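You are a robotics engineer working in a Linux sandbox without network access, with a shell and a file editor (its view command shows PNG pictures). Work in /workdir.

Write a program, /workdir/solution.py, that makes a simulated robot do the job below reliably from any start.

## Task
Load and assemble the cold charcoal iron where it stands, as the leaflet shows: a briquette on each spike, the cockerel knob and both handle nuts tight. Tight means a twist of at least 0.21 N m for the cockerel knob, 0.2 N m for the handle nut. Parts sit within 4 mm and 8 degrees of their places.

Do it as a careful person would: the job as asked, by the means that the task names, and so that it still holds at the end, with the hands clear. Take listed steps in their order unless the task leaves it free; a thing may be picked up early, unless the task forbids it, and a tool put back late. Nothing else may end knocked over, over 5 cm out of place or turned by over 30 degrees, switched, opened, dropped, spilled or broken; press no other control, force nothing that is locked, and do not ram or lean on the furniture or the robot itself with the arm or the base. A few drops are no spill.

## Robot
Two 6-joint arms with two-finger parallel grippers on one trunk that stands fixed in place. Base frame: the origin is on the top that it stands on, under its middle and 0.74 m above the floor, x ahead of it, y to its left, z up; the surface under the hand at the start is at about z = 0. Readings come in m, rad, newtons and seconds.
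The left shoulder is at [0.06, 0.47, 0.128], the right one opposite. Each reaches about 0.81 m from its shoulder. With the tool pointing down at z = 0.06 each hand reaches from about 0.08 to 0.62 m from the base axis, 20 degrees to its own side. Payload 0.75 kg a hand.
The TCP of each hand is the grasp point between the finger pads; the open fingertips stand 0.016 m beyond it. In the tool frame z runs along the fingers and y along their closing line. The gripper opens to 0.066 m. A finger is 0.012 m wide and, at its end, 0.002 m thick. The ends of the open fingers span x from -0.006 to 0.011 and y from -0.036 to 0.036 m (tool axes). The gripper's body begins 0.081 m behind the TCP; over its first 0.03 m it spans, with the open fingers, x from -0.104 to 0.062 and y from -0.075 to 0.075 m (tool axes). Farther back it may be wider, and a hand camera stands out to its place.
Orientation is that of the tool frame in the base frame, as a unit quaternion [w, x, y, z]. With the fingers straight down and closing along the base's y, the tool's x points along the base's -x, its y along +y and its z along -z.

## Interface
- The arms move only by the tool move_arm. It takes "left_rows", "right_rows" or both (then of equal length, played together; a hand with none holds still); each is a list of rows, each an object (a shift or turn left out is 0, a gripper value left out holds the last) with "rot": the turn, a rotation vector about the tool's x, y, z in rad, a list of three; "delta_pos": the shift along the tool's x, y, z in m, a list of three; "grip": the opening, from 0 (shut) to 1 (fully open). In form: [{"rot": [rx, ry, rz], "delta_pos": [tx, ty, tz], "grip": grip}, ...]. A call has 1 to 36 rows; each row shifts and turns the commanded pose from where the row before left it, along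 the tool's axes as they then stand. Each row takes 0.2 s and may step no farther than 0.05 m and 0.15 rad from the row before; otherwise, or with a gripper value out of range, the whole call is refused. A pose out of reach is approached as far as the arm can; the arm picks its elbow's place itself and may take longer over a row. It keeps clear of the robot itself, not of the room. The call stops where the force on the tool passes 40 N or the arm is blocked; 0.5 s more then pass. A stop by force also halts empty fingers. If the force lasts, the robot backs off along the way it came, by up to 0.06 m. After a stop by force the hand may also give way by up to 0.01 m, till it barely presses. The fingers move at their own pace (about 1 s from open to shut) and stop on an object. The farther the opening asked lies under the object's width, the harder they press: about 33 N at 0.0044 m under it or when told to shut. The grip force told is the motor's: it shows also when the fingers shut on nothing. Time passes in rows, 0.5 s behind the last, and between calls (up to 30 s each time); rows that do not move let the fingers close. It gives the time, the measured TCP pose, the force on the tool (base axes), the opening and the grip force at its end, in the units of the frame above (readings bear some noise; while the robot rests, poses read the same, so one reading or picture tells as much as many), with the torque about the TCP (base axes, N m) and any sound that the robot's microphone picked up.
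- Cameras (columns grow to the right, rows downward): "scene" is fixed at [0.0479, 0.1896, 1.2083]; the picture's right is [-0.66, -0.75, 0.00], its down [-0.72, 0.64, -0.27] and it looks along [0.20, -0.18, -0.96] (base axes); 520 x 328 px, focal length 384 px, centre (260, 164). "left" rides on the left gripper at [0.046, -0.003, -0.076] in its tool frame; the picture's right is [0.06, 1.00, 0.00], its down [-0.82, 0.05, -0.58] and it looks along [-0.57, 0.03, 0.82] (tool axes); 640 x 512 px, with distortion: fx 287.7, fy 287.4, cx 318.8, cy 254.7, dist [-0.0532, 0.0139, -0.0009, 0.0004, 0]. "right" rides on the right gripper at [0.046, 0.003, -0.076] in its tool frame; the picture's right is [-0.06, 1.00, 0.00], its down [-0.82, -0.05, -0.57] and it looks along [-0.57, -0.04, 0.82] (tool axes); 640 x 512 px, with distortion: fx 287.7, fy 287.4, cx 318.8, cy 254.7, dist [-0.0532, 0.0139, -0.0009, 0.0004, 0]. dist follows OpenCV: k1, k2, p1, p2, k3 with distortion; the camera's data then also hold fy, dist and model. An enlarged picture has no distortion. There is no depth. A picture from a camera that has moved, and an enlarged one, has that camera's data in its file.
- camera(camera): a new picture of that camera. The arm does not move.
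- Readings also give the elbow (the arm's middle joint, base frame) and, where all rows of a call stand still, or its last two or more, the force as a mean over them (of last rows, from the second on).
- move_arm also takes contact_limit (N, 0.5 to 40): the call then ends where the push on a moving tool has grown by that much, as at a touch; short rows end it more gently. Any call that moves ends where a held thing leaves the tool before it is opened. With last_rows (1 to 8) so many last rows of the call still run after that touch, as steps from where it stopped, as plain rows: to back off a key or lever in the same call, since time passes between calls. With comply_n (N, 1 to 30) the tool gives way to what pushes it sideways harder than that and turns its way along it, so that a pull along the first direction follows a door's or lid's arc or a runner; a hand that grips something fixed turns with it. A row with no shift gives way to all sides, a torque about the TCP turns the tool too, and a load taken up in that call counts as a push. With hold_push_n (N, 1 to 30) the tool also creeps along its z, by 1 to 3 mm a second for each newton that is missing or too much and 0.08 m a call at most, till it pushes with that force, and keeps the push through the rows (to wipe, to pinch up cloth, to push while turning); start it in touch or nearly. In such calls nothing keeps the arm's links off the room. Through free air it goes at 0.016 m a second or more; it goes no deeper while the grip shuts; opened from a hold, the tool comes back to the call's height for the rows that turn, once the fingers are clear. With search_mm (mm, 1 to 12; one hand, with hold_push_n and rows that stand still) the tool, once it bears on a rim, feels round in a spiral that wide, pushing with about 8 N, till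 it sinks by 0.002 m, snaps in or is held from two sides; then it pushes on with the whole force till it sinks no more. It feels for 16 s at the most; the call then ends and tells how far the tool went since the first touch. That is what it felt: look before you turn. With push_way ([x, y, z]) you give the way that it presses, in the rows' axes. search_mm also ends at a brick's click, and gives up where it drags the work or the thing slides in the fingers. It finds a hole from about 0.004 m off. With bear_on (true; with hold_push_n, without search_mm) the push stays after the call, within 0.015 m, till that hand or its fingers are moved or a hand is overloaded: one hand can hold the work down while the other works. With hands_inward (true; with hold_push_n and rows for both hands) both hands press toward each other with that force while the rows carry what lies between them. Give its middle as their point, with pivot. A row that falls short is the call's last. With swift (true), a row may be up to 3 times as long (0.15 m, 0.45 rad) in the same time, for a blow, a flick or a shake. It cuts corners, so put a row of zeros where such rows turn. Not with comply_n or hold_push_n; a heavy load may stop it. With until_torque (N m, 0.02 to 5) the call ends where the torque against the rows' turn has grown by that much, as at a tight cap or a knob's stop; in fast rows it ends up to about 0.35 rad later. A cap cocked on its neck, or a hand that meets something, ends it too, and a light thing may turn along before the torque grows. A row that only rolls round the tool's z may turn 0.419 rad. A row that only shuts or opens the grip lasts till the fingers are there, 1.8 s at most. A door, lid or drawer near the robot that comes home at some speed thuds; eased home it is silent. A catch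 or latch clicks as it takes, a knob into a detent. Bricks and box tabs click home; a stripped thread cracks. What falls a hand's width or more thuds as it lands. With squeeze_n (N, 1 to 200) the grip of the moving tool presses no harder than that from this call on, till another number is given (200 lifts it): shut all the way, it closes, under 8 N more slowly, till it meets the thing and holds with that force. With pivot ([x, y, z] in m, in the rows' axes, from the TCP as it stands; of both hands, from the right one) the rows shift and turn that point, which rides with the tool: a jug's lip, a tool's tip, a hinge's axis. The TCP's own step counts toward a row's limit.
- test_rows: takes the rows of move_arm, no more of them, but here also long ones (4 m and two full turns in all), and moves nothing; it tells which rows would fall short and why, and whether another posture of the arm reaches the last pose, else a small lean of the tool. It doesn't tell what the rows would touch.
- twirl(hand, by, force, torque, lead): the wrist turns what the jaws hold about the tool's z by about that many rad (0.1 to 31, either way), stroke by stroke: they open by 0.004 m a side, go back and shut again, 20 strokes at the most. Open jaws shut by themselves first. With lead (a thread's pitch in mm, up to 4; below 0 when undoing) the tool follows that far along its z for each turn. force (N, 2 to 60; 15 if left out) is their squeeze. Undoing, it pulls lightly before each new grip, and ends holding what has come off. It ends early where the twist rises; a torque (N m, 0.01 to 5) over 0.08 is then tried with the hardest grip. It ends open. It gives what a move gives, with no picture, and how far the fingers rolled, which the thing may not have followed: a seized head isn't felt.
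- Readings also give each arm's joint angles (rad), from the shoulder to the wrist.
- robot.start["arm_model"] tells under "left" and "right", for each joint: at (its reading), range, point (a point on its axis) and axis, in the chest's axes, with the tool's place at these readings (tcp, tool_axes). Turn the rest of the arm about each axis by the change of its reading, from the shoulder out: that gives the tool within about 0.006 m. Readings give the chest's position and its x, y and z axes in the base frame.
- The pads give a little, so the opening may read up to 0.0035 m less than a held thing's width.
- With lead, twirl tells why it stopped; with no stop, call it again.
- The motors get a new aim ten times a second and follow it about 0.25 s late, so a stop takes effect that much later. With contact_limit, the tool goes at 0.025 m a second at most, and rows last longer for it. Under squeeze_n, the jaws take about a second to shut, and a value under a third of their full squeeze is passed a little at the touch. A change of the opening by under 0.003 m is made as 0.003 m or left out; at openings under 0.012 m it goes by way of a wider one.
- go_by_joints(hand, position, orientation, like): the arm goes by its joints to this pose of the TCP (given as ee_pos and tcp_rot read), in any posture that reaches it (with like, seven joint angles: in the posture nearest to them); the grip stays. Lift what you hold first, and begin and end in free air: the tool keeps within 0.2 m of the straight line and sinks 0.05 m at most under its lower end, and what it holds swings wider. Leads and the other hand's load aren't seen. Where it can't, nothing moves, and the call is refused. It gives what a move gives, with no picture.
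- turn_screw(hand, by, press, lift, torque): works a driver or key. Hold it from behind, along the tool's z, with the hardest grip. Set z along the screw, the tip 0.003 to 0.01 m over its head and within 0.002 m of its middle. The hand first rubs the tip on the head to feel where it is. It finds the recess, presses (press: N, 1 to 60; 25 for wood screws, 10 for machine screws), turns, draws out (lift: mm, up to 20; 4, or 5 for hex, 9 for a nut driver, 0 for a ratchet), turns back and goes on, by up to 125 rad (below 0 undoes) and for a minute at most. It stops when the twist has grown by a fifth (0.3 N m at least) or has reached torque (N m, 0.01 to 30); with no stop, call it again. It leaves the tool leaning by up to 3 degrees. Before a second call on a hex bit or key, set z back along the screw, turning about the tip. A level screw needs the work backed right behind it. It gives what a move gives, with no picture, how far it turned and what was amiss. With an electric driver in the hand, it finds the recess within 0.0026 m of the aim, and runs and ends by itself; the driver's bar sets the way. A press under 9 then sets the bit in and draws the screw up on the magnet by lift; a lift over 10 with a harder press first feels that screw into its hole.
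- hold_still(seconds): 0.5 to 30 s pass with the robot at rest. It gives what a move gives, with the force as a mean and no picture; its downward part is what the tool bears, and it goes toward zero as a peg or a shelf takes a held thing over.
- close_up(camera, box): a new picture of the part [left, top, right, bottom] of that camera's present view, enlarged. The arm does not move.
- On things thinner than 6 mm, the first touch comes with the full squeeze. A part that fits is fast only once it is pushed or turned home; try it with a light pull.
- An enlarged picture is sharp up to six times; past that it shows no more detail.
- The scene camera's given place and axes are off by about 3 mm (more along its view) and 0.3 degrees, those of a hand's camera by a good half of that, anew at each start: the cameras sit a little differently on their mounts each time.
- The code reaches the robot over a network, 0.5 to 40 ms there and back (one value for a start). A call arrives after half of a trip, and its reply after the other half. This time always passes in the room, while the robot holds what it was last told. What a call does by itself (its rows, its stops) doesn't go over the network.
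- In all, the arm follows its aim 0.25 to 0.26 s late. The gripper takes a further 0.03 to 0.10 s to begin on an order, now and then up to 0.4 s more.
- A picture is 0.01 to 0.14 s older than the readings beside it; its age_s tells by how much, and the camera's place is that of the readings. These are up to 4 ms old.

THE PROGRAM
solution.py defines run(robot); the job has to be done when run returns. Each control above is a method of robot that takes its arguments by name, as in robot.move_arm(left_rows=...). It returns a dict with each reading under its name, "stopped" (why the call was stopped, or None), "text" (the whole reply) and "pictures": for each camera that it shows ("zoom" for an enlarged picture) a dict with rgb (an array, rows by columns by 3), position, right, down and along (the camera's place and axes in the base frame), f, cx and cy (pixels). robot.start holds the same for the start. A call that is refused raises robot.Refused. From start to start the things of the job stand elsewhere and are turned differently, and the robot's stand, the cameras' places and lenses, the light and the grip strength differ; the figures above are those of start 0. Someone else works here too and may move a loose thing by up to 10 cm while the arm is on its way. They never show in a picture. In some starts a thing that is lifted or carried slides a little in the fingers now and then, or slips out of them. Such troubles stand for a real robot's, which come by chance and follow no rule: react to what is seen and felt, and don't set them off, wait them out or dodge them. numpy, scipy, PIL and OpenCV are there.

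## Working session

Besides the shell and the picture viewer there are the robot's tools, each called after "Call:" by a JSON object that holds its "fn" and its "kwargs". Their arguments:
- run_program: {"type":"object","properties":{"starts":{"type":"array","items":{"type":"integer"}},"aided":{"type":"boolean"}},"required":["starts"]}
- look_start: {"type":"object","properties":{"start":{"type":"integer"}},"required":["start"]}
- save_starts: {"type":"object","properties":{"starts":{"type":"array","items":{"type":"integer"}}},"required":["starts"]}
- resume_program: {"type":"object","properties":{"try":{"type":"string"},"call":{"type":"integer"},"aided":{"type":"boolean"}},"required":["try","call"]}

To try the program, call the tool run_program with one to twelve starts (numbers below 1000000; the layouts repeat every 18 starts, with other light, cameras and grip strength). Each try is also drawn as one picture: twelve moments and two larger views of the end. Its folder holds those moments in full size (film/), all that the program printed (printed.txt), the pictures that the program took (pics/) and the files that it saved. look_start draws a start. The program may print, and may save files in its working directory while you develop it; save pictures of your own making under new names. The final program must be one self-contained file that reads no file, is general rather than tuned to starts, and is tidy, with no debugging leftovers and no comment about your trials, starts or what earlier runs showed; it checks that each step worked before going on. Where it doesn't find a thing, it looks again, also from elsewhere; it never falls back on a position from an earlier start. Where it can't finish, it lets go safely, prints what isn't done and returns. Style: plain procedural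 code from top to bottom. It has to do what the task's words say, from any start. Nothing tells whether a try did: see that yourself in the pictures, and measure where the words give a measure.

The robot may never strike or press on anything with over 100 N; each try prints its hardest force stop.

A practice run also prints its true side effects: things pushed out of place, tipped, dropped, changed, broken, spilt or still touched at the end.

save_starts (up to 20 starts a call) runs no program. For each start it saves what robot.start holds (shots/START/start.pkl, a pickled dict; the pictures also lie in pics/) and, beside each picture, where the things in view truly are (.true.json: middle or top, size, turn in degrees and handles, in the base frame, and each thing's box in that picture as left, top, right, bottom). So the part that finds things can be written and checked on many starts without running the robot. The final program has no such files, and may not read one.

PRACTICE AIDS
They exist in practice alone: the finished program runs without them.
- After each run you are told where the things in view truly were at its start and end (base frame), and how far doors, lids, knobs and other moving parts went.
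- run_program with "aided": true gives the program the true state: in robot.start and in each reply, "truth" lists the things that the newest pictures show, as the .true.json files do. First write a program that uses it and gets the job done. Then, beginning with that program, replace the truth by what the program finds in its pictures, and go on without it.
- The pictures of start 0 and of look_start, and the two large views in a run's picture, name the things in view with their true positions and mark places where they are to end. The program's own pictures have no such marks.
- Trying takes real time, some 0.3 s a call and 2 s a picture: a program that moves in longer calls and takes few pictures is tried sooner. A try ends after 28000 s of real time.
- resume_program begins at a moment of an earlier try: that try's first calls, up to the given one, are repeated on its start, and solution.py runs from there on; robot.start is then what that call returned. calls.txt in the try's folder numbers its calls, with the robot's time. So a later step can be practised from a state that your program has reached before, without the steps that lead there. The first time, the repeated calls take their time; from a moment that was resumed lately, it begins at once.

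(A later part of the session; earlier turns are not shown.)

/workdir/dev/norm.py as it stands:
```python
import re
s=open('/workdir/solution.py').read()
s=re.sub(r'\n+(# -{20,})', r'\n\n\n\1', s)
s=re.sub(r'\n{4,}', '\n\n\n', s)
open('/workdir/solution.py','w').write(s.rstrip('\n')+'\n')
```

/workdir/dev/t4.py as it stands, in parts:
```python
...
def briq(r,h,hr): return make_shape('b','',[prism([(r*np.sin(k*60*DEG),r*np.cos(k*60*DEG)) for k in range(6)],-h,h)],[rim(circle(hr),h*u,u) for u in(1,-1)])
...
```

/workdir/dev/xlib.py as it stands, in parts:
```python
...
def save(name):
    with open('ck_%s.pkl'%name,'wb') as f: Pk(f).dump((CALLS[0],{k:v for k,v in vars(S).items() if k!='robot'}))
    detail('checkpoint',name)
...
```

```bash
cd /workdir && cat runs/042_start124/printed.txt && ls runs/042_start124 && ls runs/042_start124/pics | tail -8 && tail -12 runs/042_start124/calls.txt | cut -c1-200 && cat src/90_main.py
```

```text
grate: the grate is not where it was
Not done: cockerel knob
cockerel knob: tightened with 0.32 N m
rear nut: tightened with 0.30 N m
front nut: tightened with 0.32 N m
calls.txt
film
film.png
pics
printed.txt
solution.py
951_zoom.json
951_zoom.png
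952_zoom.json
952_zoom.png
953_zoom.json
953_zoom.png
954_zoom.json
954_zoom.png
886 1411.0 s move_arm
887 1413.5 s move_arm
888 1413.6 s close_up
889 1413.6 s close_up
890 1413.6 s close_up
891 1413.6 s close_up
892 1416.2 s move_arm
893 1416.2 s close_up
894 1416.2 s close_up
895 1416.2 s close_up
896 1416.3 s close_up
897 1422.4 s move_arm


# ---------------------------------------------------------------- the job

def make_step(name, shape, place, depth, guide, torque=0.0):
    """A part's seat in the body's frame, how far above it the part first meets what guides it, and its twist."""
    return Record(name=name, shape=shape, seat=pose(np.array(place, float) * MM), depth=depth * MM, guide=guide,
                  torque=torque, twist=0.0, part=None)


def make_steps():
    lid_top, ends = RIM_HEIGHT + LID_TOP, list(zip(("rear", "front"), RODS))
    return ([make_step("grate", GRATE, (0.7, 0, FLOOR_HEIGHT), 48, BODY)]
            + [make_step(f"briquette {index + 1}", BRIQUETTE, (*spike, FLOOR_HEIGHT + GRATE_TOP + 21), 19, GRATE)
               for index, spike in enumerate(SPIKES)]
            + [make_step("lid", LID, (0, 0, RIM_HEIGHT), 15, BODY),
               make_step("cockerel knob", KNOB, (*STUD, lid_top + 8), 12, BODY, 0.21)]
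            + [make_step(end + " post", POST, (*rod, lid_top + 27.5), 92, LID) for end, rod in ends]
            + [make_step("handle", HANDLE, (0, 0, lid_top + 65), 37, LID)]
            + [make_step(end + " nut", NUT, (*rod, lid_top + 83), 17, LID, 0.2) for end, rod in ends])


def is_done(step):
    return step.part is not None and (not step.torque or step.twist > step.torque + 0.015)


def advance(step):
    """Make one move towards a step's end."""
    if step.part:
        screw_again(step)
        return
    for part in loose(step.shape):
        if not step.torque and sits(part, seat_of(step)):
            step.part, part.placed = part, True
            return
    move = next_move(step)
    NOTE("move", move)
    hand, part = move.hand, move.part
    if not take(move):
        return
    if not move.final:
        put_down(move)
        return
    seat = insert(move, step)
    if step.torque:
        part.frame = tool_now(hand) @ S.arm[hand].load.frame
        step.part, step.twist, part.placed, S.arm[hand].load = part, 0.0, True, None
        screw_down(hand, step, seat)
        return
    let_go(hand, move.grip.width + 7 * MM)
    if not check_seat(hand, part, seat):
        raise Trouble("the " + part.shape.name + " does not sit right")
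    step.part, part.placed = part, True


def do_step(step):
    """Move after move till the step is done. After any trouble, get clear and look at the table again."""
    troubles, upset = 0, False
    for _ in range(30):
        try:
            if upset:
                look_again(step, get_clear(next(hand for hand in HANDS if S.busy[hand])))
            upset = False
            advance(step)
        except (Trouble, S.robot.Refused) as trouble:
            print(f"{step.name}: {trouble}")
            NOTE("TROUBLE", str(trouble))
            troubles, upset = troubles + 1, True
        if is_done(step) and not upset:
            return
        if troubles > 7:
            break
    raise Trouble("the " + step.name + " could not be fitted")


def review(steps):
    """Look the iron over from two sides. Gives those of these steps whose parts are not in their places."""
    pictures = [picture for hand, tool in views_around(S.body.frame[:3, 3]) for picture in pictures_from(hand, tool)]
    find_iron(pictures)
    amiss = []
    for step in steps:
        part = step.part
        seen = fit(part.shape, part.frame, views_of(part, pictures), spread((2, 2, 0.5), (2, 2, 5)), in_view(part))
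        NOTE("review", step.name, change_to(seat_of(step), seen.frame)[:3], "%.2f" % seen.support, seen.length)
        if seen.length > 3 * part.shape.radius and (seen.support < 0.6 or not sits(seen, seat_of(step))):
            part.frame = seen.frame
            amiss.append(step)
    return amiss


def assemble():
    survey()
    if any(missing(shape) for shape, _ in STOCK):
        look_again(S.steps[0])
    filling = [step for step in S.steps if step.shape is BRIQUETTE]
    for step in S.steps:
        for other in review(filling) if step.shape is LID else ():
            other.part.placed, other.part = False, None
            do_step(other)
        do_step(step)
        SAVE(step)
    for step in review([step for step in S.steps if step.shape not in (GRATE, BRIQUETTE)]):
        step.part = None


def run(robot):
    begin(robot)
    S.steps = make_steps()
    try:
        assemble()
    except (Trouble, robot.Refused) as trouble:
        print("Giving up:", trouble)
    for hand in [hand for hand in HANDS if S.busy[hand] and S.body]:
        try:
            get_clear(hand)
            park(hand)
        except (Trouble, robot.Refused) as trouble:
            print(f"The {hand} hand stays where it is:", trouble)
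    undone = [step.name for step in S.steps if not is_done(step)]
    print("Not done: " + ", ".join(undone) if undone else "The iron is loaded and assembled.")
    for step in S.steps:
        if step.twist:
            print(f"{step.name}: tightened with {step.twist:.2f} N m")
```

View /workdir/runs/042_start124/film.png

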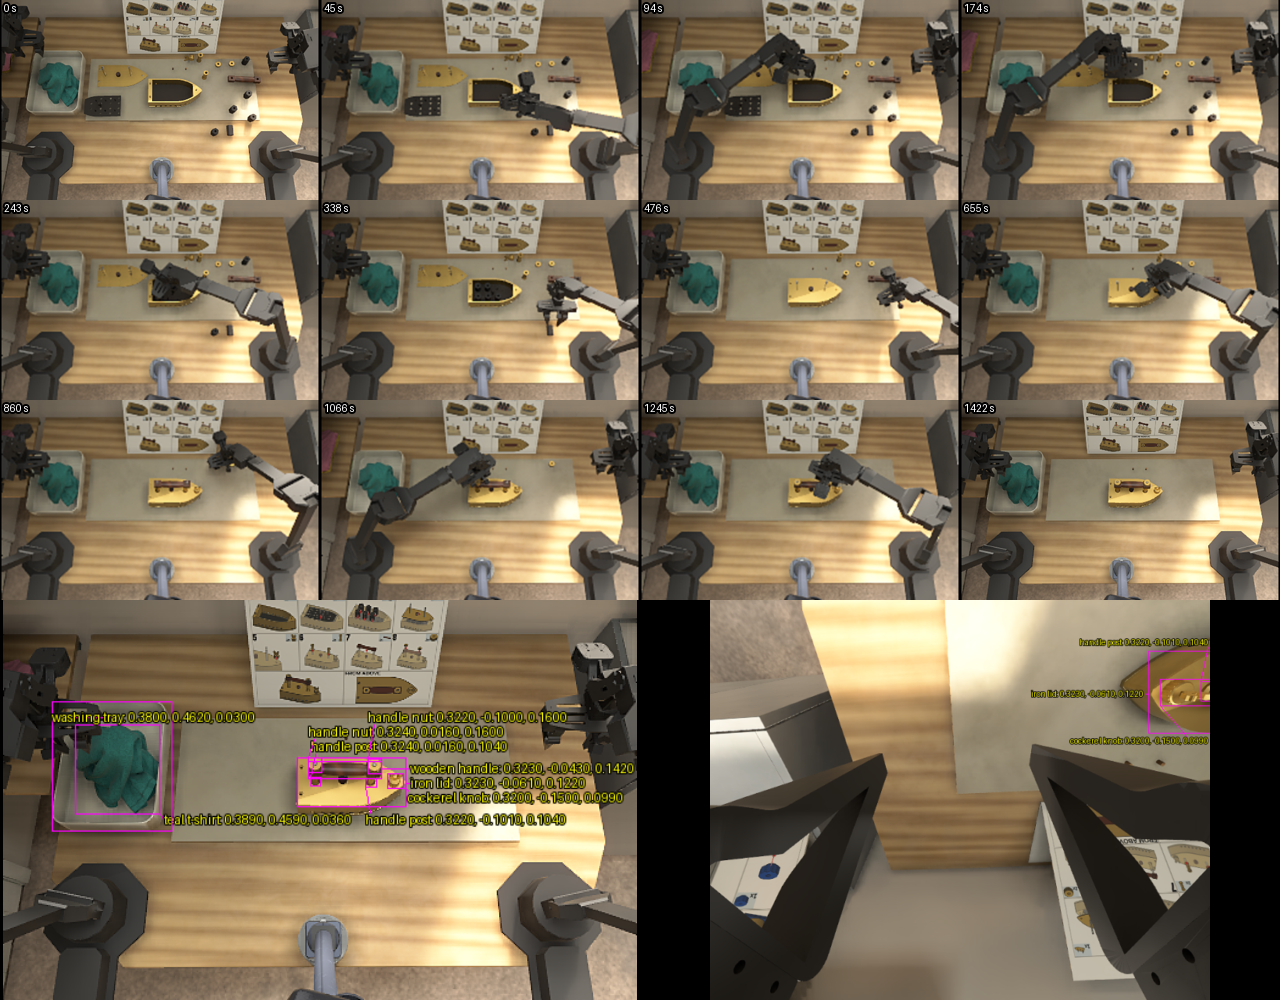

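```bash
cd /workdir && cat src/85_screw.py && grep -n "def sits" -A14 src/*.py && grep -n "def check_seat" -A30 src/*.py | cut -d- -f3- 
```

```text
# ---------------------------------------------------------------- screwing

STROKE_OPENING = 34 * MM
PAD_MIDDLE = 1.5 * MM  # along the tool's x
WRIST_FRICTION = 0.03  # N m of the twist that the wrist tells


def roll_to(hand, angle, **options):
    joints = S.arm[hand].joints
    return follow(hand, sweep(joints, np.r_[joints[:5], angle]), **options)


def around(hand, part, place):
    """The tool's pose for turning a part that is at this place, with the roll that the tool has now."""
    tool = tool_now(hand)
    yaw = np.arctan2(-tool[1, 0], -tool[0, 0])
    return tool_pose(place + GRIPS[part.shape.name][0].frame[:3, 3], yaw) @ pose(-EX * PAD_MIDDLE)


def stroke_ends(hand, tool, others):
    """The roll readings at which a tightening stroke begins and ends, with the open hand clear of the others."""
    roll, ends = joints_for(hand, tool)[5], []
    for step in (-0.05, 0.05):
        angle = 0.0
        while abs(angle) < 1.7 and abs(roll + SIDE[hand] * (angle + step)) < JOINT_HIGH[5] - 0.1 and \
                gap(hand_things(tool @ spin(EZ, angle + step), STROKE_OPENING), others, 3 * MM) > 2.5 * MM:
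            angle += step
        ends.append(roll + SIDE[hand] * angle)
    return ends


def check_on_stud(hand, part):
    """Measure where a part is on its stud, between the open fingers."""
    picture = look(hand, carry(part.frame, part.shape.corners))
    views, doubt = [(picture, camera_of(picture))], spread((1.5, 1.5, 2), (0.5, 0.5, 10))
    seen = fit(part.shape, part.frame, views, doubt, in_view(part))
    if seen.support < 0.85:
        guesses = [shifted(part.frame @ other, EZ * height * MM)
                   for other in turns_about(EZ, 20 if part.shape is KNOB else 360) for height in (0, -3)]
        seen = max([seen] + [fit(part.shape, guess, views, doubt, in_view(part)) for guess in guesses], key=merit)
    NOTE("inspect", part, seen, part.frame, picture)
    if seen.support < 0.7:
        raise Trouble("the " + part.shape.name + " is not seen on its stud")
    part.frame = levelled(seen.frame, seen.frame[2, 3])


def tighten(hand, wanted, last):
    """Grip hard and turn on in small steps, up to the wanted twist. The fingers may slip over a rib
    before they hold best, but must not wander off the part. Gives the twist that the part has borne."""
    arm = S.arm[hand]
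    set_grip(hand, 0, squeeze_n=200)
    start, place, twists, borne = arm.joints[5], tool_now(hand)[:3, 3], [0.0], 0.0
    for angle in np.arange(0.03, min(0.55, abs(last - start)), 0.022):
        reply = roll_to(hand, start + SIDE[hand] * angle, touching=True, relaxed=len(twists) == 1, rest=2)
        carefully(reply)
        twists.append(-read_pose(reply, hand)[:3, 2] @ reply[hand + "_wrist_torque"] - WRIST_FRICTION)
        borne = max(borne, sum(twists[-2:]) / 2)
        if borne > wanted or norm(tool_now(hand)[:3, 3] - place) > 3 * MM:
            break
    NOTE("tighten", str(np.round(twists, 2).tolist()), change_to(pose(place), tool_now(hand))[:3] @ tool_now(hand)[:3, :3], "%.1f" % reply[hand + "_grip_force"])
    return borne


def centre_on(hand, part, seat):
    """Bring the open fingers round a part on its stud, a little low, as it will sink."""
    place = np.r_[part.frame[:2, 3], max(part.frame[2, 3] - 1 * MM, seat[2, 3] + 0.5 * MM)]
    settle(hand, around(hand, part, place), PAD, tolerance=0.7 * MM, leeway=2 * MM, tries=4)


def screw_down(hand, step, seat):
    """With the fingers round a part that sits on its stud: run it down stroke by stroke, and tighten it."""
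    arm, part = S.arm[hand], step.part
    first, last = stroke_ends(hand, around(hand, part, seat[:3, 3] + EZ * 2 * MM), obstacles(part))
    if abs(last - first) < 0.5:
        raise Trouble("there is no room to turn the " + part.shape.name)
    turns, next_look, heights, twists, is_home = 0.0, 0.0, [], [], False
    while turns < step.depth / MM + 4 and len(twists) < 8:
        before = arm.joints[5]
        if is_home:
            twists.append(tighten(hand, step.torque + 0.1, last))
            step.twist, resists = max(step.twist, twists[-1]), twists[-1] > 0.08
        else:
            set_grip(hand, 0, squeeze_n=22)
            resists = roll_to(hand, last, touching=True, until_torque=0.1)["stopped"]
            part.frame = part.frame @ spin(EZ, -abs(arm.joints[5] - before))
        turns += abs(arm.joints[5] - before) / (2 * np.pi)
        set_grip(hand, STROKE_OPENING)
        if step.twist > step.torque + (0.08 if len(twists) < 3 else 0.06):
            check_on_stud(hand, part)
            break
        if resists or is_home:
            centre_on(hand, part, seat)
        if not is_home or abs(last - arm.joints[5]) < 0.5:
            roll_to(hand, first)
        if resists or is_home or turns > next_look:
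            check_on_stud(hand, part)
            centre_on(hand, part, seat)
            height = part.frame[2, 3] - seat[2, 3]
            NOTE("turns %.2f" % turns, height)
            heights.append((turns, height))
            stays = any(turns - then > 1.9 and earlier - height < 0.5 * MM for then, earlier in heights)
            if stays and height > 3 * MM:
                raise Trouble("the " + part.shape.name + " does not go down its thread")
            next_look, is_home = turns + 0.8, height < 3 * MM and bool(resists or stays)
    rise(hand, 30 * MM)


def screw_again(step):
    """Take hold of a part that is on its stud but not yet tight, and go on with it."""
    part = step.part
    picks = picks_of(part, part.frame, 0, hands_for(step), 8 * MM)
    if not picks:
        raise Trouble("there is no way to the " + step.name)
    hand, tool = picks[0].hand, picks[0].tool
    use(hand)
    travel(hand, shifted(tool, EZ * 12 * MM), STROKE_OPENING)
    if not inspect(hand, part) or norm((part.frame - seat_of(step))[:2, 3]) > 5 * MM:
        step.part = None
        forget(part)
        raise Trouble("the " + step.name + " is not on its stud")
    settle(hand, around(hand, part, part.frame[:3, 3] + EZ * 12 * MM), PAD, tolerance=0.7 * MM, leeway=4 * MM, tries=3)
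    move_straight(hand, around(hand, part, part.frame[:3, 3]), 0.006)
    settle(hand, around(hand, part, part.frame[:3, 3]), PAD, tolerance=0.7 * MM, leeway=2 * MM, tries=4)
    screw_down(hand, step, seat_of(step))
src/80_handle.py:261:def sits(part, seat, tolerance=5 * MM):
src/80_handle.py-262-    misses = [differ(part.shape, seat @ same, part.frame) for same in SAME[part.shape.name]]
src/80_handle.py-263-    return any(shift < tolerance and twist < 6.5 * DEG for shift, twist in misses)
src/80_handle.py-264-
src/80_handle.py-265-
src/80_handle.py-266-def check_seat(hand, part, seat):
src/80_handle.py-267-    """Look at a part that was let go in its place. Tells whether it sits there."""
src/80_handle.py-268-    picture = look(hand, carry(seat, part.shape.corners))
src/80_handle.py-269-    seen = fit(part.shape, seat, [(picture, camera_of(picture))], spread((2, 2, 1), (1.5, 1.5, 3)), in_view(part))
src/80_handle.py-270-    NOTE("placed", part, seen, seat, picture)
src/80_handle.py-271-    part.frame = seen.frame
src/80_handle.py-272-    return seen.support > 0.75 and sits(part, seat, 3.5 * MM)
src/80_handle.py:266:def check_seat(hand, part, seat):
    """Look at a part that was let go in its place. Tells whether it sits there."""
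    picture = look(hand, carry(seat, part.shape.corners))
    seen = fit(part.shape, seat, [(picture, camera_of(picture))], spread((2, 2, 1), (1.5, 1.5, 3)), in_view(part))
    NOTE("placed", part, seen, seat, picture)
    part.frame = seen.frame
    return seen.support > 0.75 and sits(part, seat, 3.5 * MM)
```

```bash
cd /workdir && python - <<'E'
from PIL import Image
import glob
fs=[f'runs/042_start124/pics/{n}_zoom.png' for n in range(947,955)]
ims=[Image.open(f) for f in fs]
print([i.size for i in ims])
W=400;H=320
m=Image.new('RGB',(W*4,H*2))
for k,i in enumerate(ims): m.paste(i.resize((W,H)),((k%4)*W,(k//4)*H))
m.save('/tmp/rv124.png')
E
```

```text
Traceback (most recent call last):
  File "<stdin>", line 4, in <module>
FileNotFoundError: [Errno 2] No such file or directory: 'runs/042_start124/pics/950_zoom.png'
```

View /tmp/rv124.png

```text
The path /tmp/rv124.png does not exist. Please provide a valid path.
```

```bash
cd /workdir && ls runs/042_start124/pics | grep png | tail -16 | tr '\n' ' '; python - <<'E'
from PIL import Image
import glob
fs=sorted(glob.glob('runs/042_start124/pics/*_zoom.png'))[-8:]
ims=[Image.open(f) for f in fs]
print(fs,[i.size for i in ims])
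W=400;H=320
m=Image.new('RGB',(W*4,H*2))
for k,i in enumerate(ims): m.paste(i.resize((W,H)),((k%4)*W,(k//4)*H))
m.save('/tmp/rv124.png')
E
```

```text
842_zoom.png 852_zoom.png 864_zoom.png 875_zoom.png 888_zoom.png 902_zoom.png 930_zoom.png 943_zoom.png 946_zoom.png 947_zoom.png 948_zoom.png 949_zoom.png 951_zoom.png 952_zoom.png 953_zoom.png 954_zoom.png ['runs/042_start124/pics/946_zoom.png', 'runs/042_start124/pics/947_zoom.png', 'runs/042_start124/pics/948_zoom.png', 'runs/042_start124/pics/949_zoom.png', 'runs/042_start124/pics/951_zoom.png', 'runs/042_start124/pics/952_zoom.png', 'runs/042_start124/pics/953_zoom.png', 'runs/042_start124/pics/954_zoom.png'] [(640, 512), (640, 512), (640, 512), (640, 512), (640, 512), (640, 512), (640, 512), (640, 512)]
```

View /tmp/rv124.png

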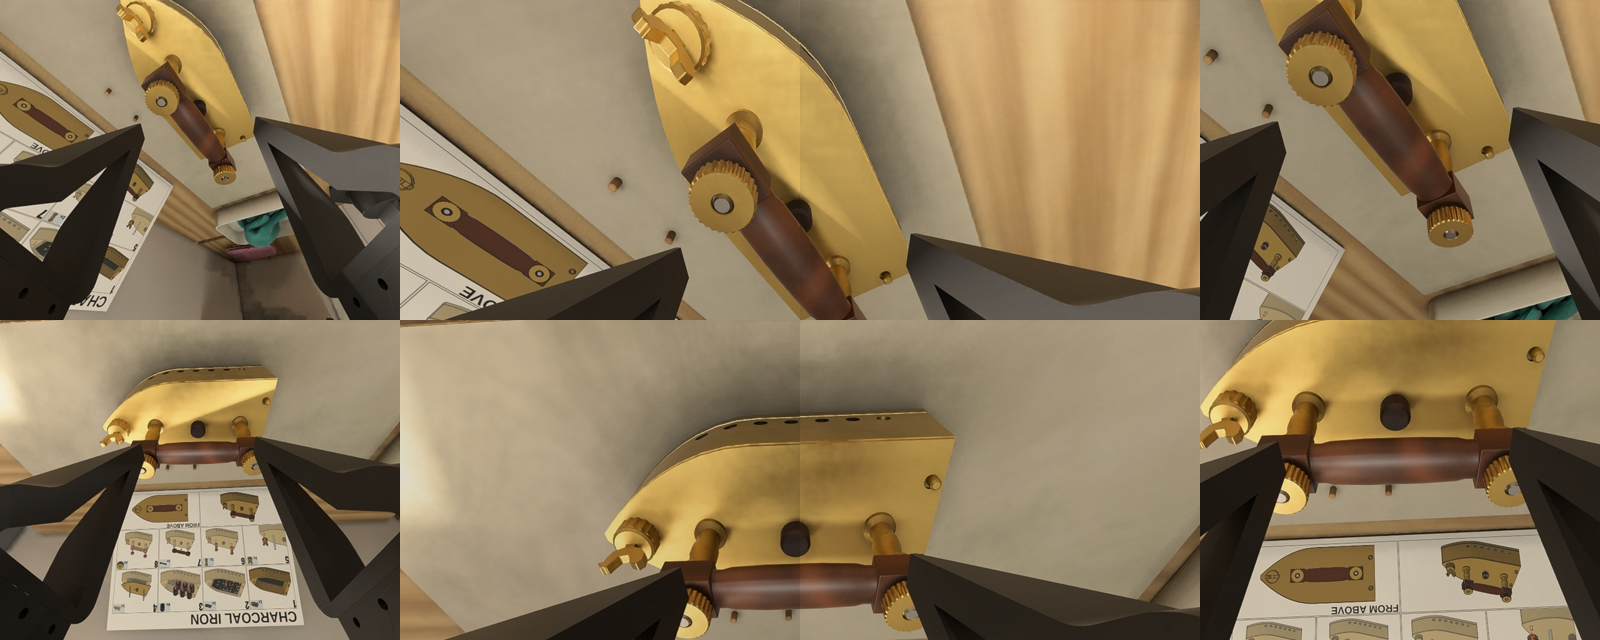

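```bash
cd /workdir && cat > dev/briq.py <<'E'
import sys,glob,re,os
from PIL import Image, ImageDraw
run=sys.argv[1]
dirs=sorted(glob.glob(f'runs/{run}_start*'),key=lambda d:int(d.split('start')[1]))
tiles=[]
for d in dirs:
    ns=sorted(int(os.path.basename(f).split('_')[0]) for f in glob.glob(d+'/pics/*_zoom.png'))
    s=set(ns)
    pairs=[n for n in ns if all(n+k in s for k in (0,1,2,3,5,6,7,8)) and n-1 not in s]
    print(d,pairs)
    c=[n for n in pairs if 150<n<600]
    if not c: continue
    n=c[-1] if len(sys.argv)<3 else c[0]
    for k in (0,5):
        im=Image.open(f'{d}/pics/{n+k:03d}_zoom.png')
        im=im.crop((130,0,510,330)).point(lambda v:int(255*(v/255)**0.55)).resize((300,260))
        ImageDraw.Draw(im).text((4,4),d.split('start')[1],fill=(255,0,0)); tiles.append(im)
m=Image.new('RGB',(300*6,260*((len(tiles)+5)//6)))
for k,t in enumerate(tiles): m.paste(t,((k%6)*300,(k//6)*260))
m.save('/tmp/briq.png')
E
python dev/briq.py 042; cat dev/xf.py; cat build.sh
```

```text
runs/042_start124 [36, 47, 83, 88, 93, 107, 314, 946]
runs/042_start125 [28, 39, 86, 91, 103, 114, 119, 131, 136, 141, 162, 339, 415, 948]
runs/042_start126 [32, 43, 92, 97, 312, 918]
runs/042_start127 [29, 40, 45, 82, 87, 92, 249, 288, 334, 940]
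runs/042_start128 [33, 44, 49, 85, 90, 95, 301, 975]
runs/042_start129 [29, 40, 45, 82, 93, 105, 116, 121, 133, 138, 143, 710, 994]
runs/042_start130 [38, 49, 86, 97, 322, 922]
runs/042_start131 [28, 39, 88, 93, 165, 278, 909]
runs/042_start132 [28, 39, 81, 86, 276, 1007]
runs/042_start133 [28, 39, 44, 86, 91, 105, 884]
runs/042_start134 [32, 43, 48, 84, 95, 345, 936]
runs/042_start135 [36, 47, 90, 95, 304, 962]
_run=run; T0=[0]
def SAVE(step): save([s is step for s in S.steps].index(True))
_survey=survey
def survey():
    _survey(); save('s'); detail('missing',[(s.name,missing(s)) for s,_ in STOCK if missing(s)])
_pf=pictures_from
def pictures_from(hand,tool):
    P=_pf(hand,tool)
    for p in P: LOG.append(dict(tag='view',call=CALLS[0],picture=Record(**{**vars(p),'image':cv2.imencode('.jpg',p.image,[1,93])[1]})))
    return P
_la=look_again
def look_again(step,place=None):
    save('l%d'%CALLS[0]); detail('look again at',None if place is None else place*1000); _la(step,place)
def run(robot):
    t=time.time()
    try: _run(Proxy(robot))
    finally: dump(); detail('real %.0f s, cpu %.0f s'%(time.time()-t,time.process_time()))
#!/bin/bash
# build.sh [experiment...]: concatenates the sources into solution.py; without an experiment the notes are stripped
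cd /workdir
cat src/*.py > dev/sol.py
if [ -n "$1" ]; then cat dev/sol.py dev/xlib.py "$@" > solution.py; else grep -vE '^\s*(NOTE|DEBUG|SAVE)\(' dev/sol.py > solution.py; fi
python dev/norm.py; python -c "import ast;ast.parse(open('/workdir/solution.py').read())" && wc -l solution.py
```

View /tmp/briq.png

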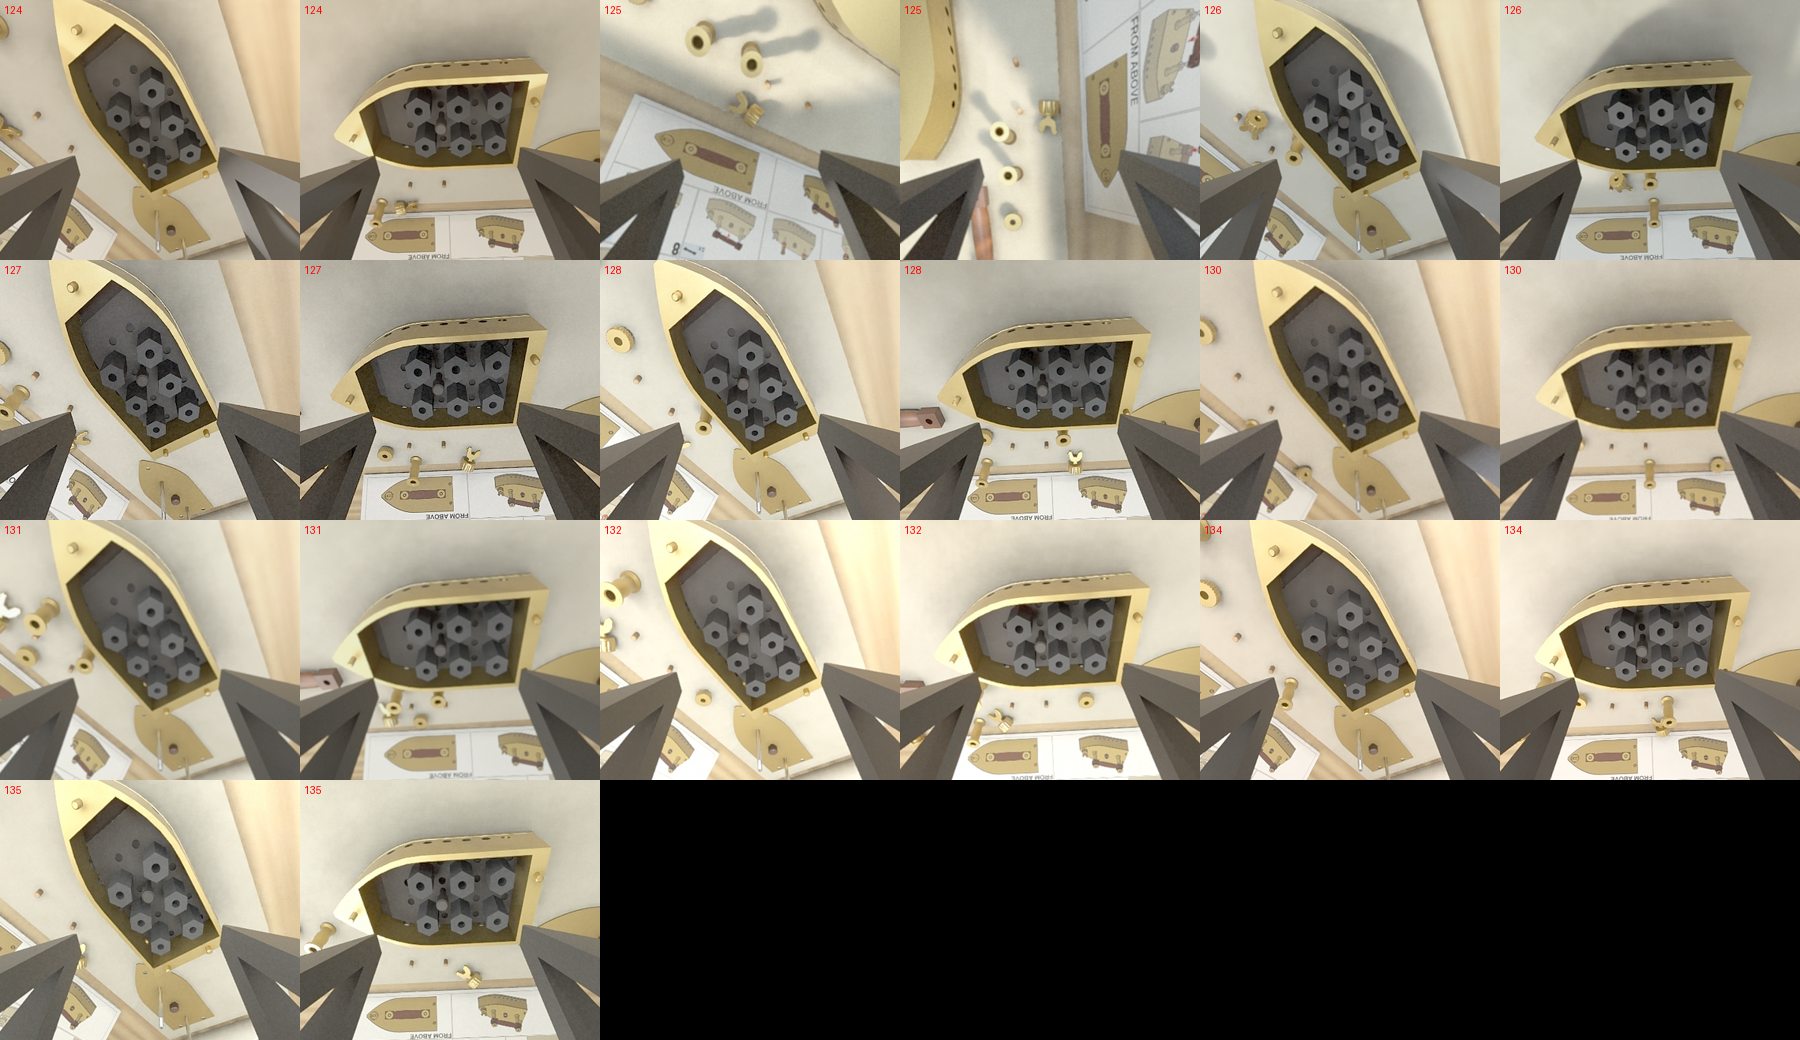

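```bash
cd /workdir && cat > dev/briq.py <<'E'
import sys,glob,re,os
from PIL import Image, ImageDraw
run=sys.argv[1]; only=sys.argv[2:]
dirs=sorted(glob.glob(f'runs/{run}_start*'),key=lambda d:int(d.split('start')[1]))
tiles=[]
for d in dirs:
    if only and d.split('start')[1] not in only: continue
    ns=sorted(int(os.path.basename(f).split('_')[0]) for f in glob.glob(d+'/pics/*_zoom.png'))
    s=set(ns)
    groups=[n for n in ns if all(n+k in s for k in (0,1,2,3)) and n-1 not in s and 170<n<520]
    print(d,groups)
    for n in groups:
        im=Image.open(f'{d}/pics/{n:03d}_zoom.png')
        im=im.crop((130,0,510,330)).point(lambda v:int(255*(v/255)**0.55)).resize((300,260))
        ImageDraw.Draw(im).text((4,4),d.split('start')[1]+' #%d'%n,fill=(255,0,0)); tiles.append(im)
m=Image.new('RGB',(300*6,260*((len(tiles)+5)//6)))
for k,t in enumerate(tiles): m.paste(t,((k%6)*300,(k//6)*260))
m.save('/tmp/briq.png')
E
python dev/briq.py 042 125 129 133
```

```text
runs/042_start125 [339, 344, 415, 420]
runs/042_start129 [337, 343]
runs/042_start133 [304, 310]
```

View /tmp/briq.png

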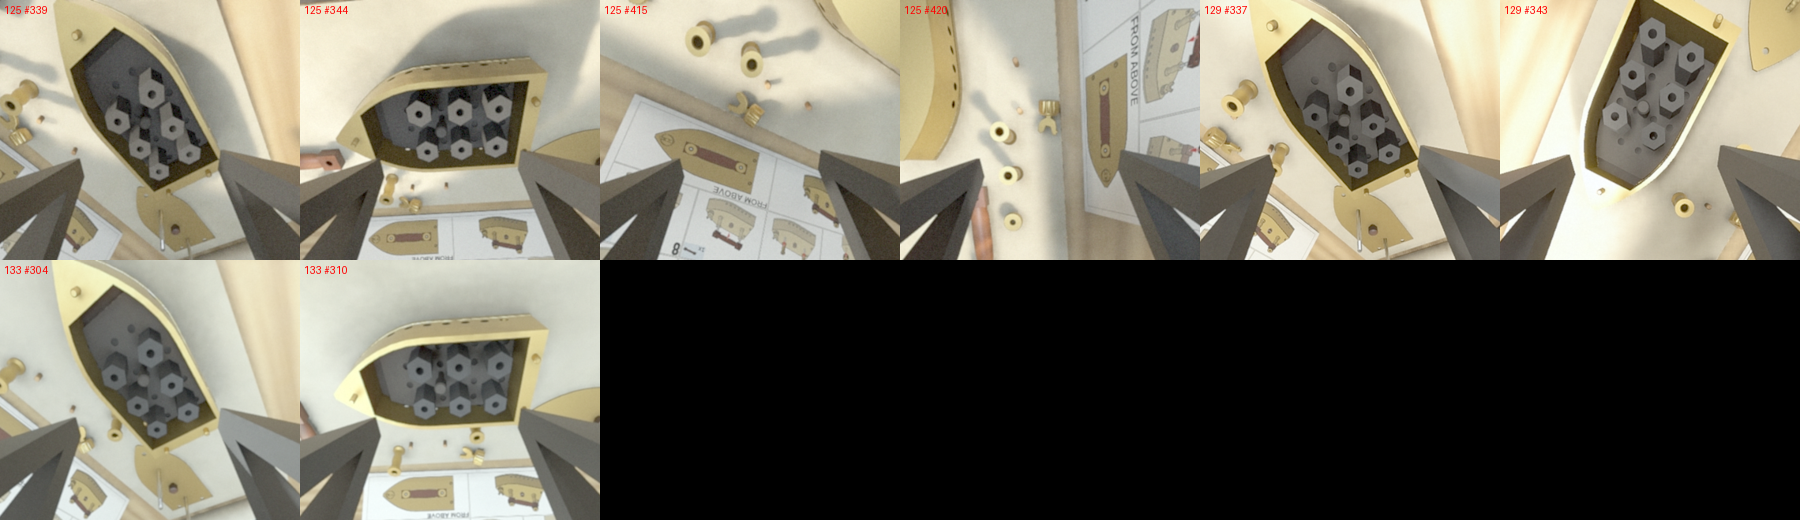

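```bash
cd /workdir && ./build.sh dev/xf.py && cat dev/xlib.py | head -70
```

```text
2107 solution.py


import pickle, time, os
np.set_printoptions(precision=1, suppress=True, linewidth=200)
LOG=[]; CALLS=[0]; TAG=['']
SHAPES={s.name:s for s in (BODY,GRATE,LID,BRIQUETTE,POST,HANDLE,NUT,KNOB,BOARD,LEAFLET,TRAY,TRUNK,FINGER,PALM)}
class Pk(pickle.Pickler):
    def persistent_id(self,o):
        if type(o) is Record and SHAPES.get(getattr(o,'name',None)) is o: return o.name
class Upk(pickle.Unpickler):
    def persistent_load(self,n): return SHAPES[n]
def dump():
    with open('log.pkl','wb') as f: Pk(f).dump(LOG)
def DEBUG(*a): pass
def dm(c): return np.r_[c[:3]*1000,c[3:]/DEG]
def say(*a): print('[%d]'%CALLS[0],*a)
def detail(*a):
    with open('detail.txt','a') as f: print('[%d]'%CALLS[0],*a,file=f)
def NOTE(kind,*a):
    if kind in('inspect','load','guide','placed'):
        t,seen,prior,p=a; hand=p.hand
        ok,jp=cv2.imencode('.jpg',p.image,[1,93])
        tool=true_tool(hand,p.joints); ref=inverse(tool) if kind=='load' else ORIGIN
        skip=[getattr(t,'part',t)]; ld=S.arm[hand].load
        oth=[thing(o.shape,ref@o.frame) for o in in_view(*skip,ld and ld.part)]+([thing(ld.shape,tool@ld.frame)] if ld and kind=='guide' else [])
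        LOG.append(dict(tag=kind,call=CALLS[0],picture=Record(**{**vars(p),'image':jp}),camera=ref@camera_of(p),mount=camera_on(hand,ORIGIN),seen=thing(t.shape,seen.frame),prior=prior,support=seen.support,others=oth))
        detail(kind,t.shape.name,dm(change_to(prior,seen.frame)),'sup %.2f len %.0f'%(seen.support,seen.length*1000))
    elif kind=='move':
        m=a[0]; detail('MOVE',m.part.shape.name,m.hand,'pitch',m.grip.pitch,'cost %.1f'%m.cost,(m.part.frame[:3,3]*1000).round(),'tilt %.0f'%(angle_between(m.part.frame[:3,2],EZ)/DEG),'FINAL' if m.final else '-> %s tilt %.0f'%((m.goal[:2,3]*1000).round(),angle_between(m.goal[:3,2],EZ)/DEG))
    else:
        detail(kind,*[dm(x) if getattr(x,'shape',0)==(6,) else x*1000 if isinstance(x,np.ndarray) else round(x*1000,1) if isinstance(x,float) else x.shape.name if isinstance(x,Record) else x for x in a])
class Proxy:
    def __init__(s,r): s._r=r; s.start=r.start; s.Refused=r.Refused
    def __getattr__(s,n):
        def call(*a,**k):
            CALLS[0]+=1; r=getattr(s._r,n)(*a,**k)
            if r.get('stopped'): detail('STOPPED',n,r['stopped'])
            if n=='twirl': detail('twirl',k,r['text'][:r['text'].find('left_ee_pos')][-400:])
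            if r.get('sound'): detail('SOUND',r['sound'])
            return r
        return call
def save(name):
    with open('ck_%s.pkl'%name,'wb') as f: Pk(f).dump((CALLS[0],{k:v for k,v in vars(S).items() if k!='robot'}))
    detail('checkpoint',name)
def resume(robot,path):
    CALLS[0],st=Upk(open(path,'rb')).load()
    for k,v in st.items(): setattr(S,k,v)
    S.robot=Proxy(robot)
_follow=follow
def follow(hand,path,touching=False,**k):
    arm=S.arm[hand]; a=arm.joints.copy(); l=arm.lead.copy(); r=_follow(hand,path,touching,**k)
    LOG.append(dict(tag='follow',call=CALLS[0],hand=hand,start=a,lead=l,path=np.array(path),end=arm.joints.copy(),touching=touching,load=arm.load and arm.load.shape.name,stopped=r['stopped'],force=r[hand+'_wrist_force'],torque=r[hand+'_wrist_torque'],width=arm.width))
    return r
```

Call:
{"fn": "run_program", "kwargs": {"starts": [124]}}

```text
start 124: the program ran to its end; ended at 1488 s after 944 calls; force stops 0; side effects: none; picture: runs/043_start124/film.png
truly, at the start (base frame, m): fire grate middle [0.274, 0.258, 0.033], turned 91.0 degrees; charcoal briquette middle [0.156, -0.225, 0.021], turned 81.0 degrees; charcoal briquette middle [0.165, -0.293, 0.012], turned 89.0 degrees; charcoal briquette middle [0.215, -0.387, 0.029], turned 139.0 degrees; charcoal briquette middle [0.487, -0.39, 0.029], turned -133.0 degrees; charcoal briquette middle [0.253, -0.31, 0.029], turned 155.0 degrees; charcoal briquette middle [0.321, -0.381, 0.029], turned -104.0 degrees; iron lid middle [0.422, 0.177, 0.056], turned -90.0 degrees; handle post middle [0.412, -0.198, 0.036], turned -74.0 degrees; handle post middle [0.5, -0.178, 0.036], turned 85.0 degrees; wooden handle middle [0.399, -0.377, 0.018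], turned 87.0 degrees; cockerel knob middle [0.507, -0.129, 0.018], turned 176.0 degrees; handle nut middle [0.474, -0.264, 0.016], turned -71.0 degrees; handle nut middle [0.477, -0.327, 0.016], turned 158.0 degrees; teal t-shirt middle [0.389, 0.459, 0.036], its own corners (two of the hem, then the upper outer ends) [[0.385, 0.538, 0.005], [0.393, 0.466, 0.005], [0.291, 0.41, 0.005], [0.466, 0.514, 0.005]], the middle of its top edge [0.366, 0.375, 0.009], 21% lying open; washing tray middle [0.38, 0.462, 0.03], turned -90.0 degrees
truly, at the end (base frame, m): fire grate middle [0.323, -0.045, 0.045], turned -91.0 degrees; iron lid middle [0.324, -0.061, 0.122], turned -91.0 degrees; handle post middle [0.325, 0.015, 0.104], turned -85.0 degrees; handle post middle [0.323, -0.101, 0.104], turned 91.0 degrees; wooden handle middle [0.325, -0.044, 0.142], turned 89.0 degrees; cockerel knob middle [0.322, -0.15, 0.099], turned -88.0 degrees; handle nut middle [0.325, 0.015, 0.16], turned 151.0 degrees; handle nut middle [0.323, -0.101, 0.16], turned -131.0 degrees; teal t-shirt middle [0.389, 0.459, 0.036], its own corners (two of the hem, then the upper outer ends) [[0.385, 0.538, 0.005], [0.393, 0.466, 0.005], [0.291, 0.41, 0.005], [0.466, 0.514, 0.005]], the middle of its top edge [0.366, 0.375, 0.009], 21% lying open; washing tray middle [0.38, 0.462, 0.03], turned -90.0 degrees
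grate: the grate is not where it was
The iron is loaded and assembled.
cockerel knob: tightened with 0.33 N m
rear nut: tightened with 0.31 N m
front nut: tightened with 0.32 N m
```

```bash
cd /workdir && ls runs | tail -2 && grep -n "review" runs/043_start124/detail.txt; grep -n "inspect knob" runs/043_start124/detail.txt | tail -14; ls runs/043_start124 | tr '\n' ' '; echo; for f in $(ls -d runs/0{2,3}*_start*/detail.txt 2>/dev/null); do grep -h "review cockerel" $f; done | tail -40
```

```text
042_start135
043_start124
93:[365] review briquette 1 [ 0.2  0.6 -0.4] 0.98 351.0
94:[365] review briquette 2 [ 0.6  1.1 -0.4] 0.98 351.0
95:[365] review briquette 3 [-1.1 -0.9 -0.4] 0.97 292.3
96:[365] review briquette 4 [ 0.5  0.5 -0.5] 0.98 309.7
97:[365] review briquette 5 [ 0.3  0.1 -0.2] 0.98 282.4
98:[365] review briquette 6 [-0.7 -1.8 -0.4] 0.98 301.0
238:[943] review lid [ 1.  -1.1 -0. ] 0.94 559.2
239:[943] review cockerel knob [ 0.1  0.1 -0.3] 0.92 533.5
240:[943] review rear post [-0.2  0.6  0.1] 0.95 133.3
241:[943] review front post [-0.5  0.3  0.4] 0.99 144.8
242:[943] review handle [ 0.4 -0.9 -0. ] 0.97 728.0
243:[943] review rear nut [-0.7 -0.9  0.9] 0.89 159.1
244:[943] review front nut [-0.5 -0.   0.5] 0.95 180.9
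112:[401] inspect knob [-0.   0.4  0.8 -3.3 -1.3 -0.5] sup 0.97 len 247
118:[419] inspect knob [ 1.7 -4.3  1.4 -0.   0.  -0.1] sup 0.97 len 267
125:[449] inspect knob [ 1.2  0.6 -0.   0.   0.1  0.6] sup 0.98 len 252
127:[467] inspect knob [-0.6  0.1 -0.7  0.  -0.2 -1.5] sup 0.98 len 273
129:[488] inspect knob [ 0.   0.2 -1.1  0.1 -0.1 -6. ] sup 0.98 len 259
131:[508] inspect knob [-0.5 -0.3 -0.7 -0.1 -0.1 -1.7] sup 0.98 len 261
133:[527] inspect knob [-0.2 -0.6 -0.8 -0.2 -0.2  4.3] sup 0.96 len 268
135:[545] inspect knob [-0.2  0.1 -1.1 -0.2  0.1 -1.8] sup 0.97 len 262
137:[564] inspect knob [-0.1 -0.1 -0.5 -0.2  0.2 -3.8] sup 0.95 len 266
139:[582] inspect knob [-0.3 -0.1 -1.   0.  -0.1 -4.2] sup 0.97 len 254
142:[595] inspect knob [ 0.1  0.2 -0.3 -0.2  0.1 27.6] sup 0.95 len 261
145:[619] inspect knob [-0.6 -0.3  0.5 -0.2 -0.1 -1.3] sup 0.96 len 249
calls.txt ck_0.pkl ck_1.pkl ck_10.pkl ck_11.pkl ck_12.pkl ck_13.pkl ck_2.pkl ck_3.pkl ck_4.pkl ck_5.pkl ck_6.pkl ck_7.pkl ck_8.pkl ck_9.pkl ck_l135.pkl ck_l85.pkl ck_s.pkl detail.txt film film.png log.pkl pics printed.txt solution.py 
[855] review cockerel knob [-0.4  0.  -0.4] 0.84 493.9
[937] review cockerel knob [ 0.3 -0.  -0.3] 0.92 504.8
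[930] review cockerel knob [-0.1  0.2 -0. ] 0.90 529.6
[933] review cockerel knob [-0.1 -0.1 -0.5] 0.81 494.9
[910] review cockerel knob [-0.1  0.3  0.5] 0.95 354.9
[979] review cockerel knob [-0.5 -0.2 -0.3] 0.91 539.7
[894] review cockerel knob [ 0.9 -0.2 -0.2] 0.74 474.2
[866] review cockerel knob [0.1 0.3 0.3] 0.92 532.7
[838] review cockerel knob [ 0.5  0.4 -0.4] 0.90 504.9
[892] review cockerel knob [ 0.5  0.  -0.1] 0.90 529.6
[848] review cockerel knob [ 0.1  0.  -0.3] 0.94 503.0
[951] review cockerel knob [ 0.2  0.3 -0.4] 0.96 499.4
[893] review cockerel knob [ 0.1 -0.4  0. ] 0.97 438.1
[885] review cockerel knob [0.4 0.4 0.1] 0.93 505.8
[907] review cockerel knob [-0.2 -0.1 -0.1] 0.97 508.1
[881] review cockerel knob [-0.1  0.3 -0.4] 0.89 502.5
[885] review cockerel knob [ 0.1 -0.  -0.3] 0.83 517.5
[866] review cockerel knob [ 0.1 -0.1 -0.3] 0.98 354.3
[869] review cockerel knob [-0.3 -0.2  0.1] 0.91 482.0
[854] review cockerel knob [-0.1  0.2  1.2] 0.93 497.7
[844] review cockerel knob [-0.  -0.2 -0.1] 0.95 541.4
[961] review cockerel knob [-0.6  0.4 -0.1] 0.94 540.0
[880] review cockerel knob [ 0.2  0.1 -0.1] 0.88 508.6
[954] review cockerel knob [-0.  -0.4 -0.1] 0.95 364.3
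[940] review cockerel knob [ 0.2  0.1 -0.1] 0.92 534.0
[1033] review cockerel knob [ 0.7 -0.1 -0.8] 0.90 433.4
[1060] review cockerel knob [-0.1 -0.1 -0.7] 0.92 531.7
[1004] review cockerel knob [-0.3  0.1  0.1] 0.91 515.6
[956] review cockerel knob [ 0.2  0.3 -0.3] 0.95 504.1
[954] review cockerel knob [ 0.2  0.3 -0.6] 0.92 525.4
[944] review cockerel knob [-0.2  0.4 -0.2] 0.93 559.1
[1039] review cockerel knob [0.3 0.4 0.1] 0.94 508.5
[919] review cockerel knob [ 0.4  0.  -0.5] 0.94 513.2
[859] review cockerel knob [ 0.4  0.  -0.7] 0.89 504.2
[1042] review cockerel knob [-0.4  0.1 -0.1] 0.91 486.0
[1033] review cockerel knob [-0.1  0.7  0.5] 0.92 537.3
[991] review cockerel knob [ 0.5  0.3 -0.2] 0.92 480.7
[1083] review cockerel knob [ 0.1 -0.7 -0.2] 0.92 508.6
[1007] review cockerel knob [-0.   0.1 -0.2] 0.94 508.1
[1038] review cockerel knob [ 0.2  0.2 -0. ] 0.91 507.7
```

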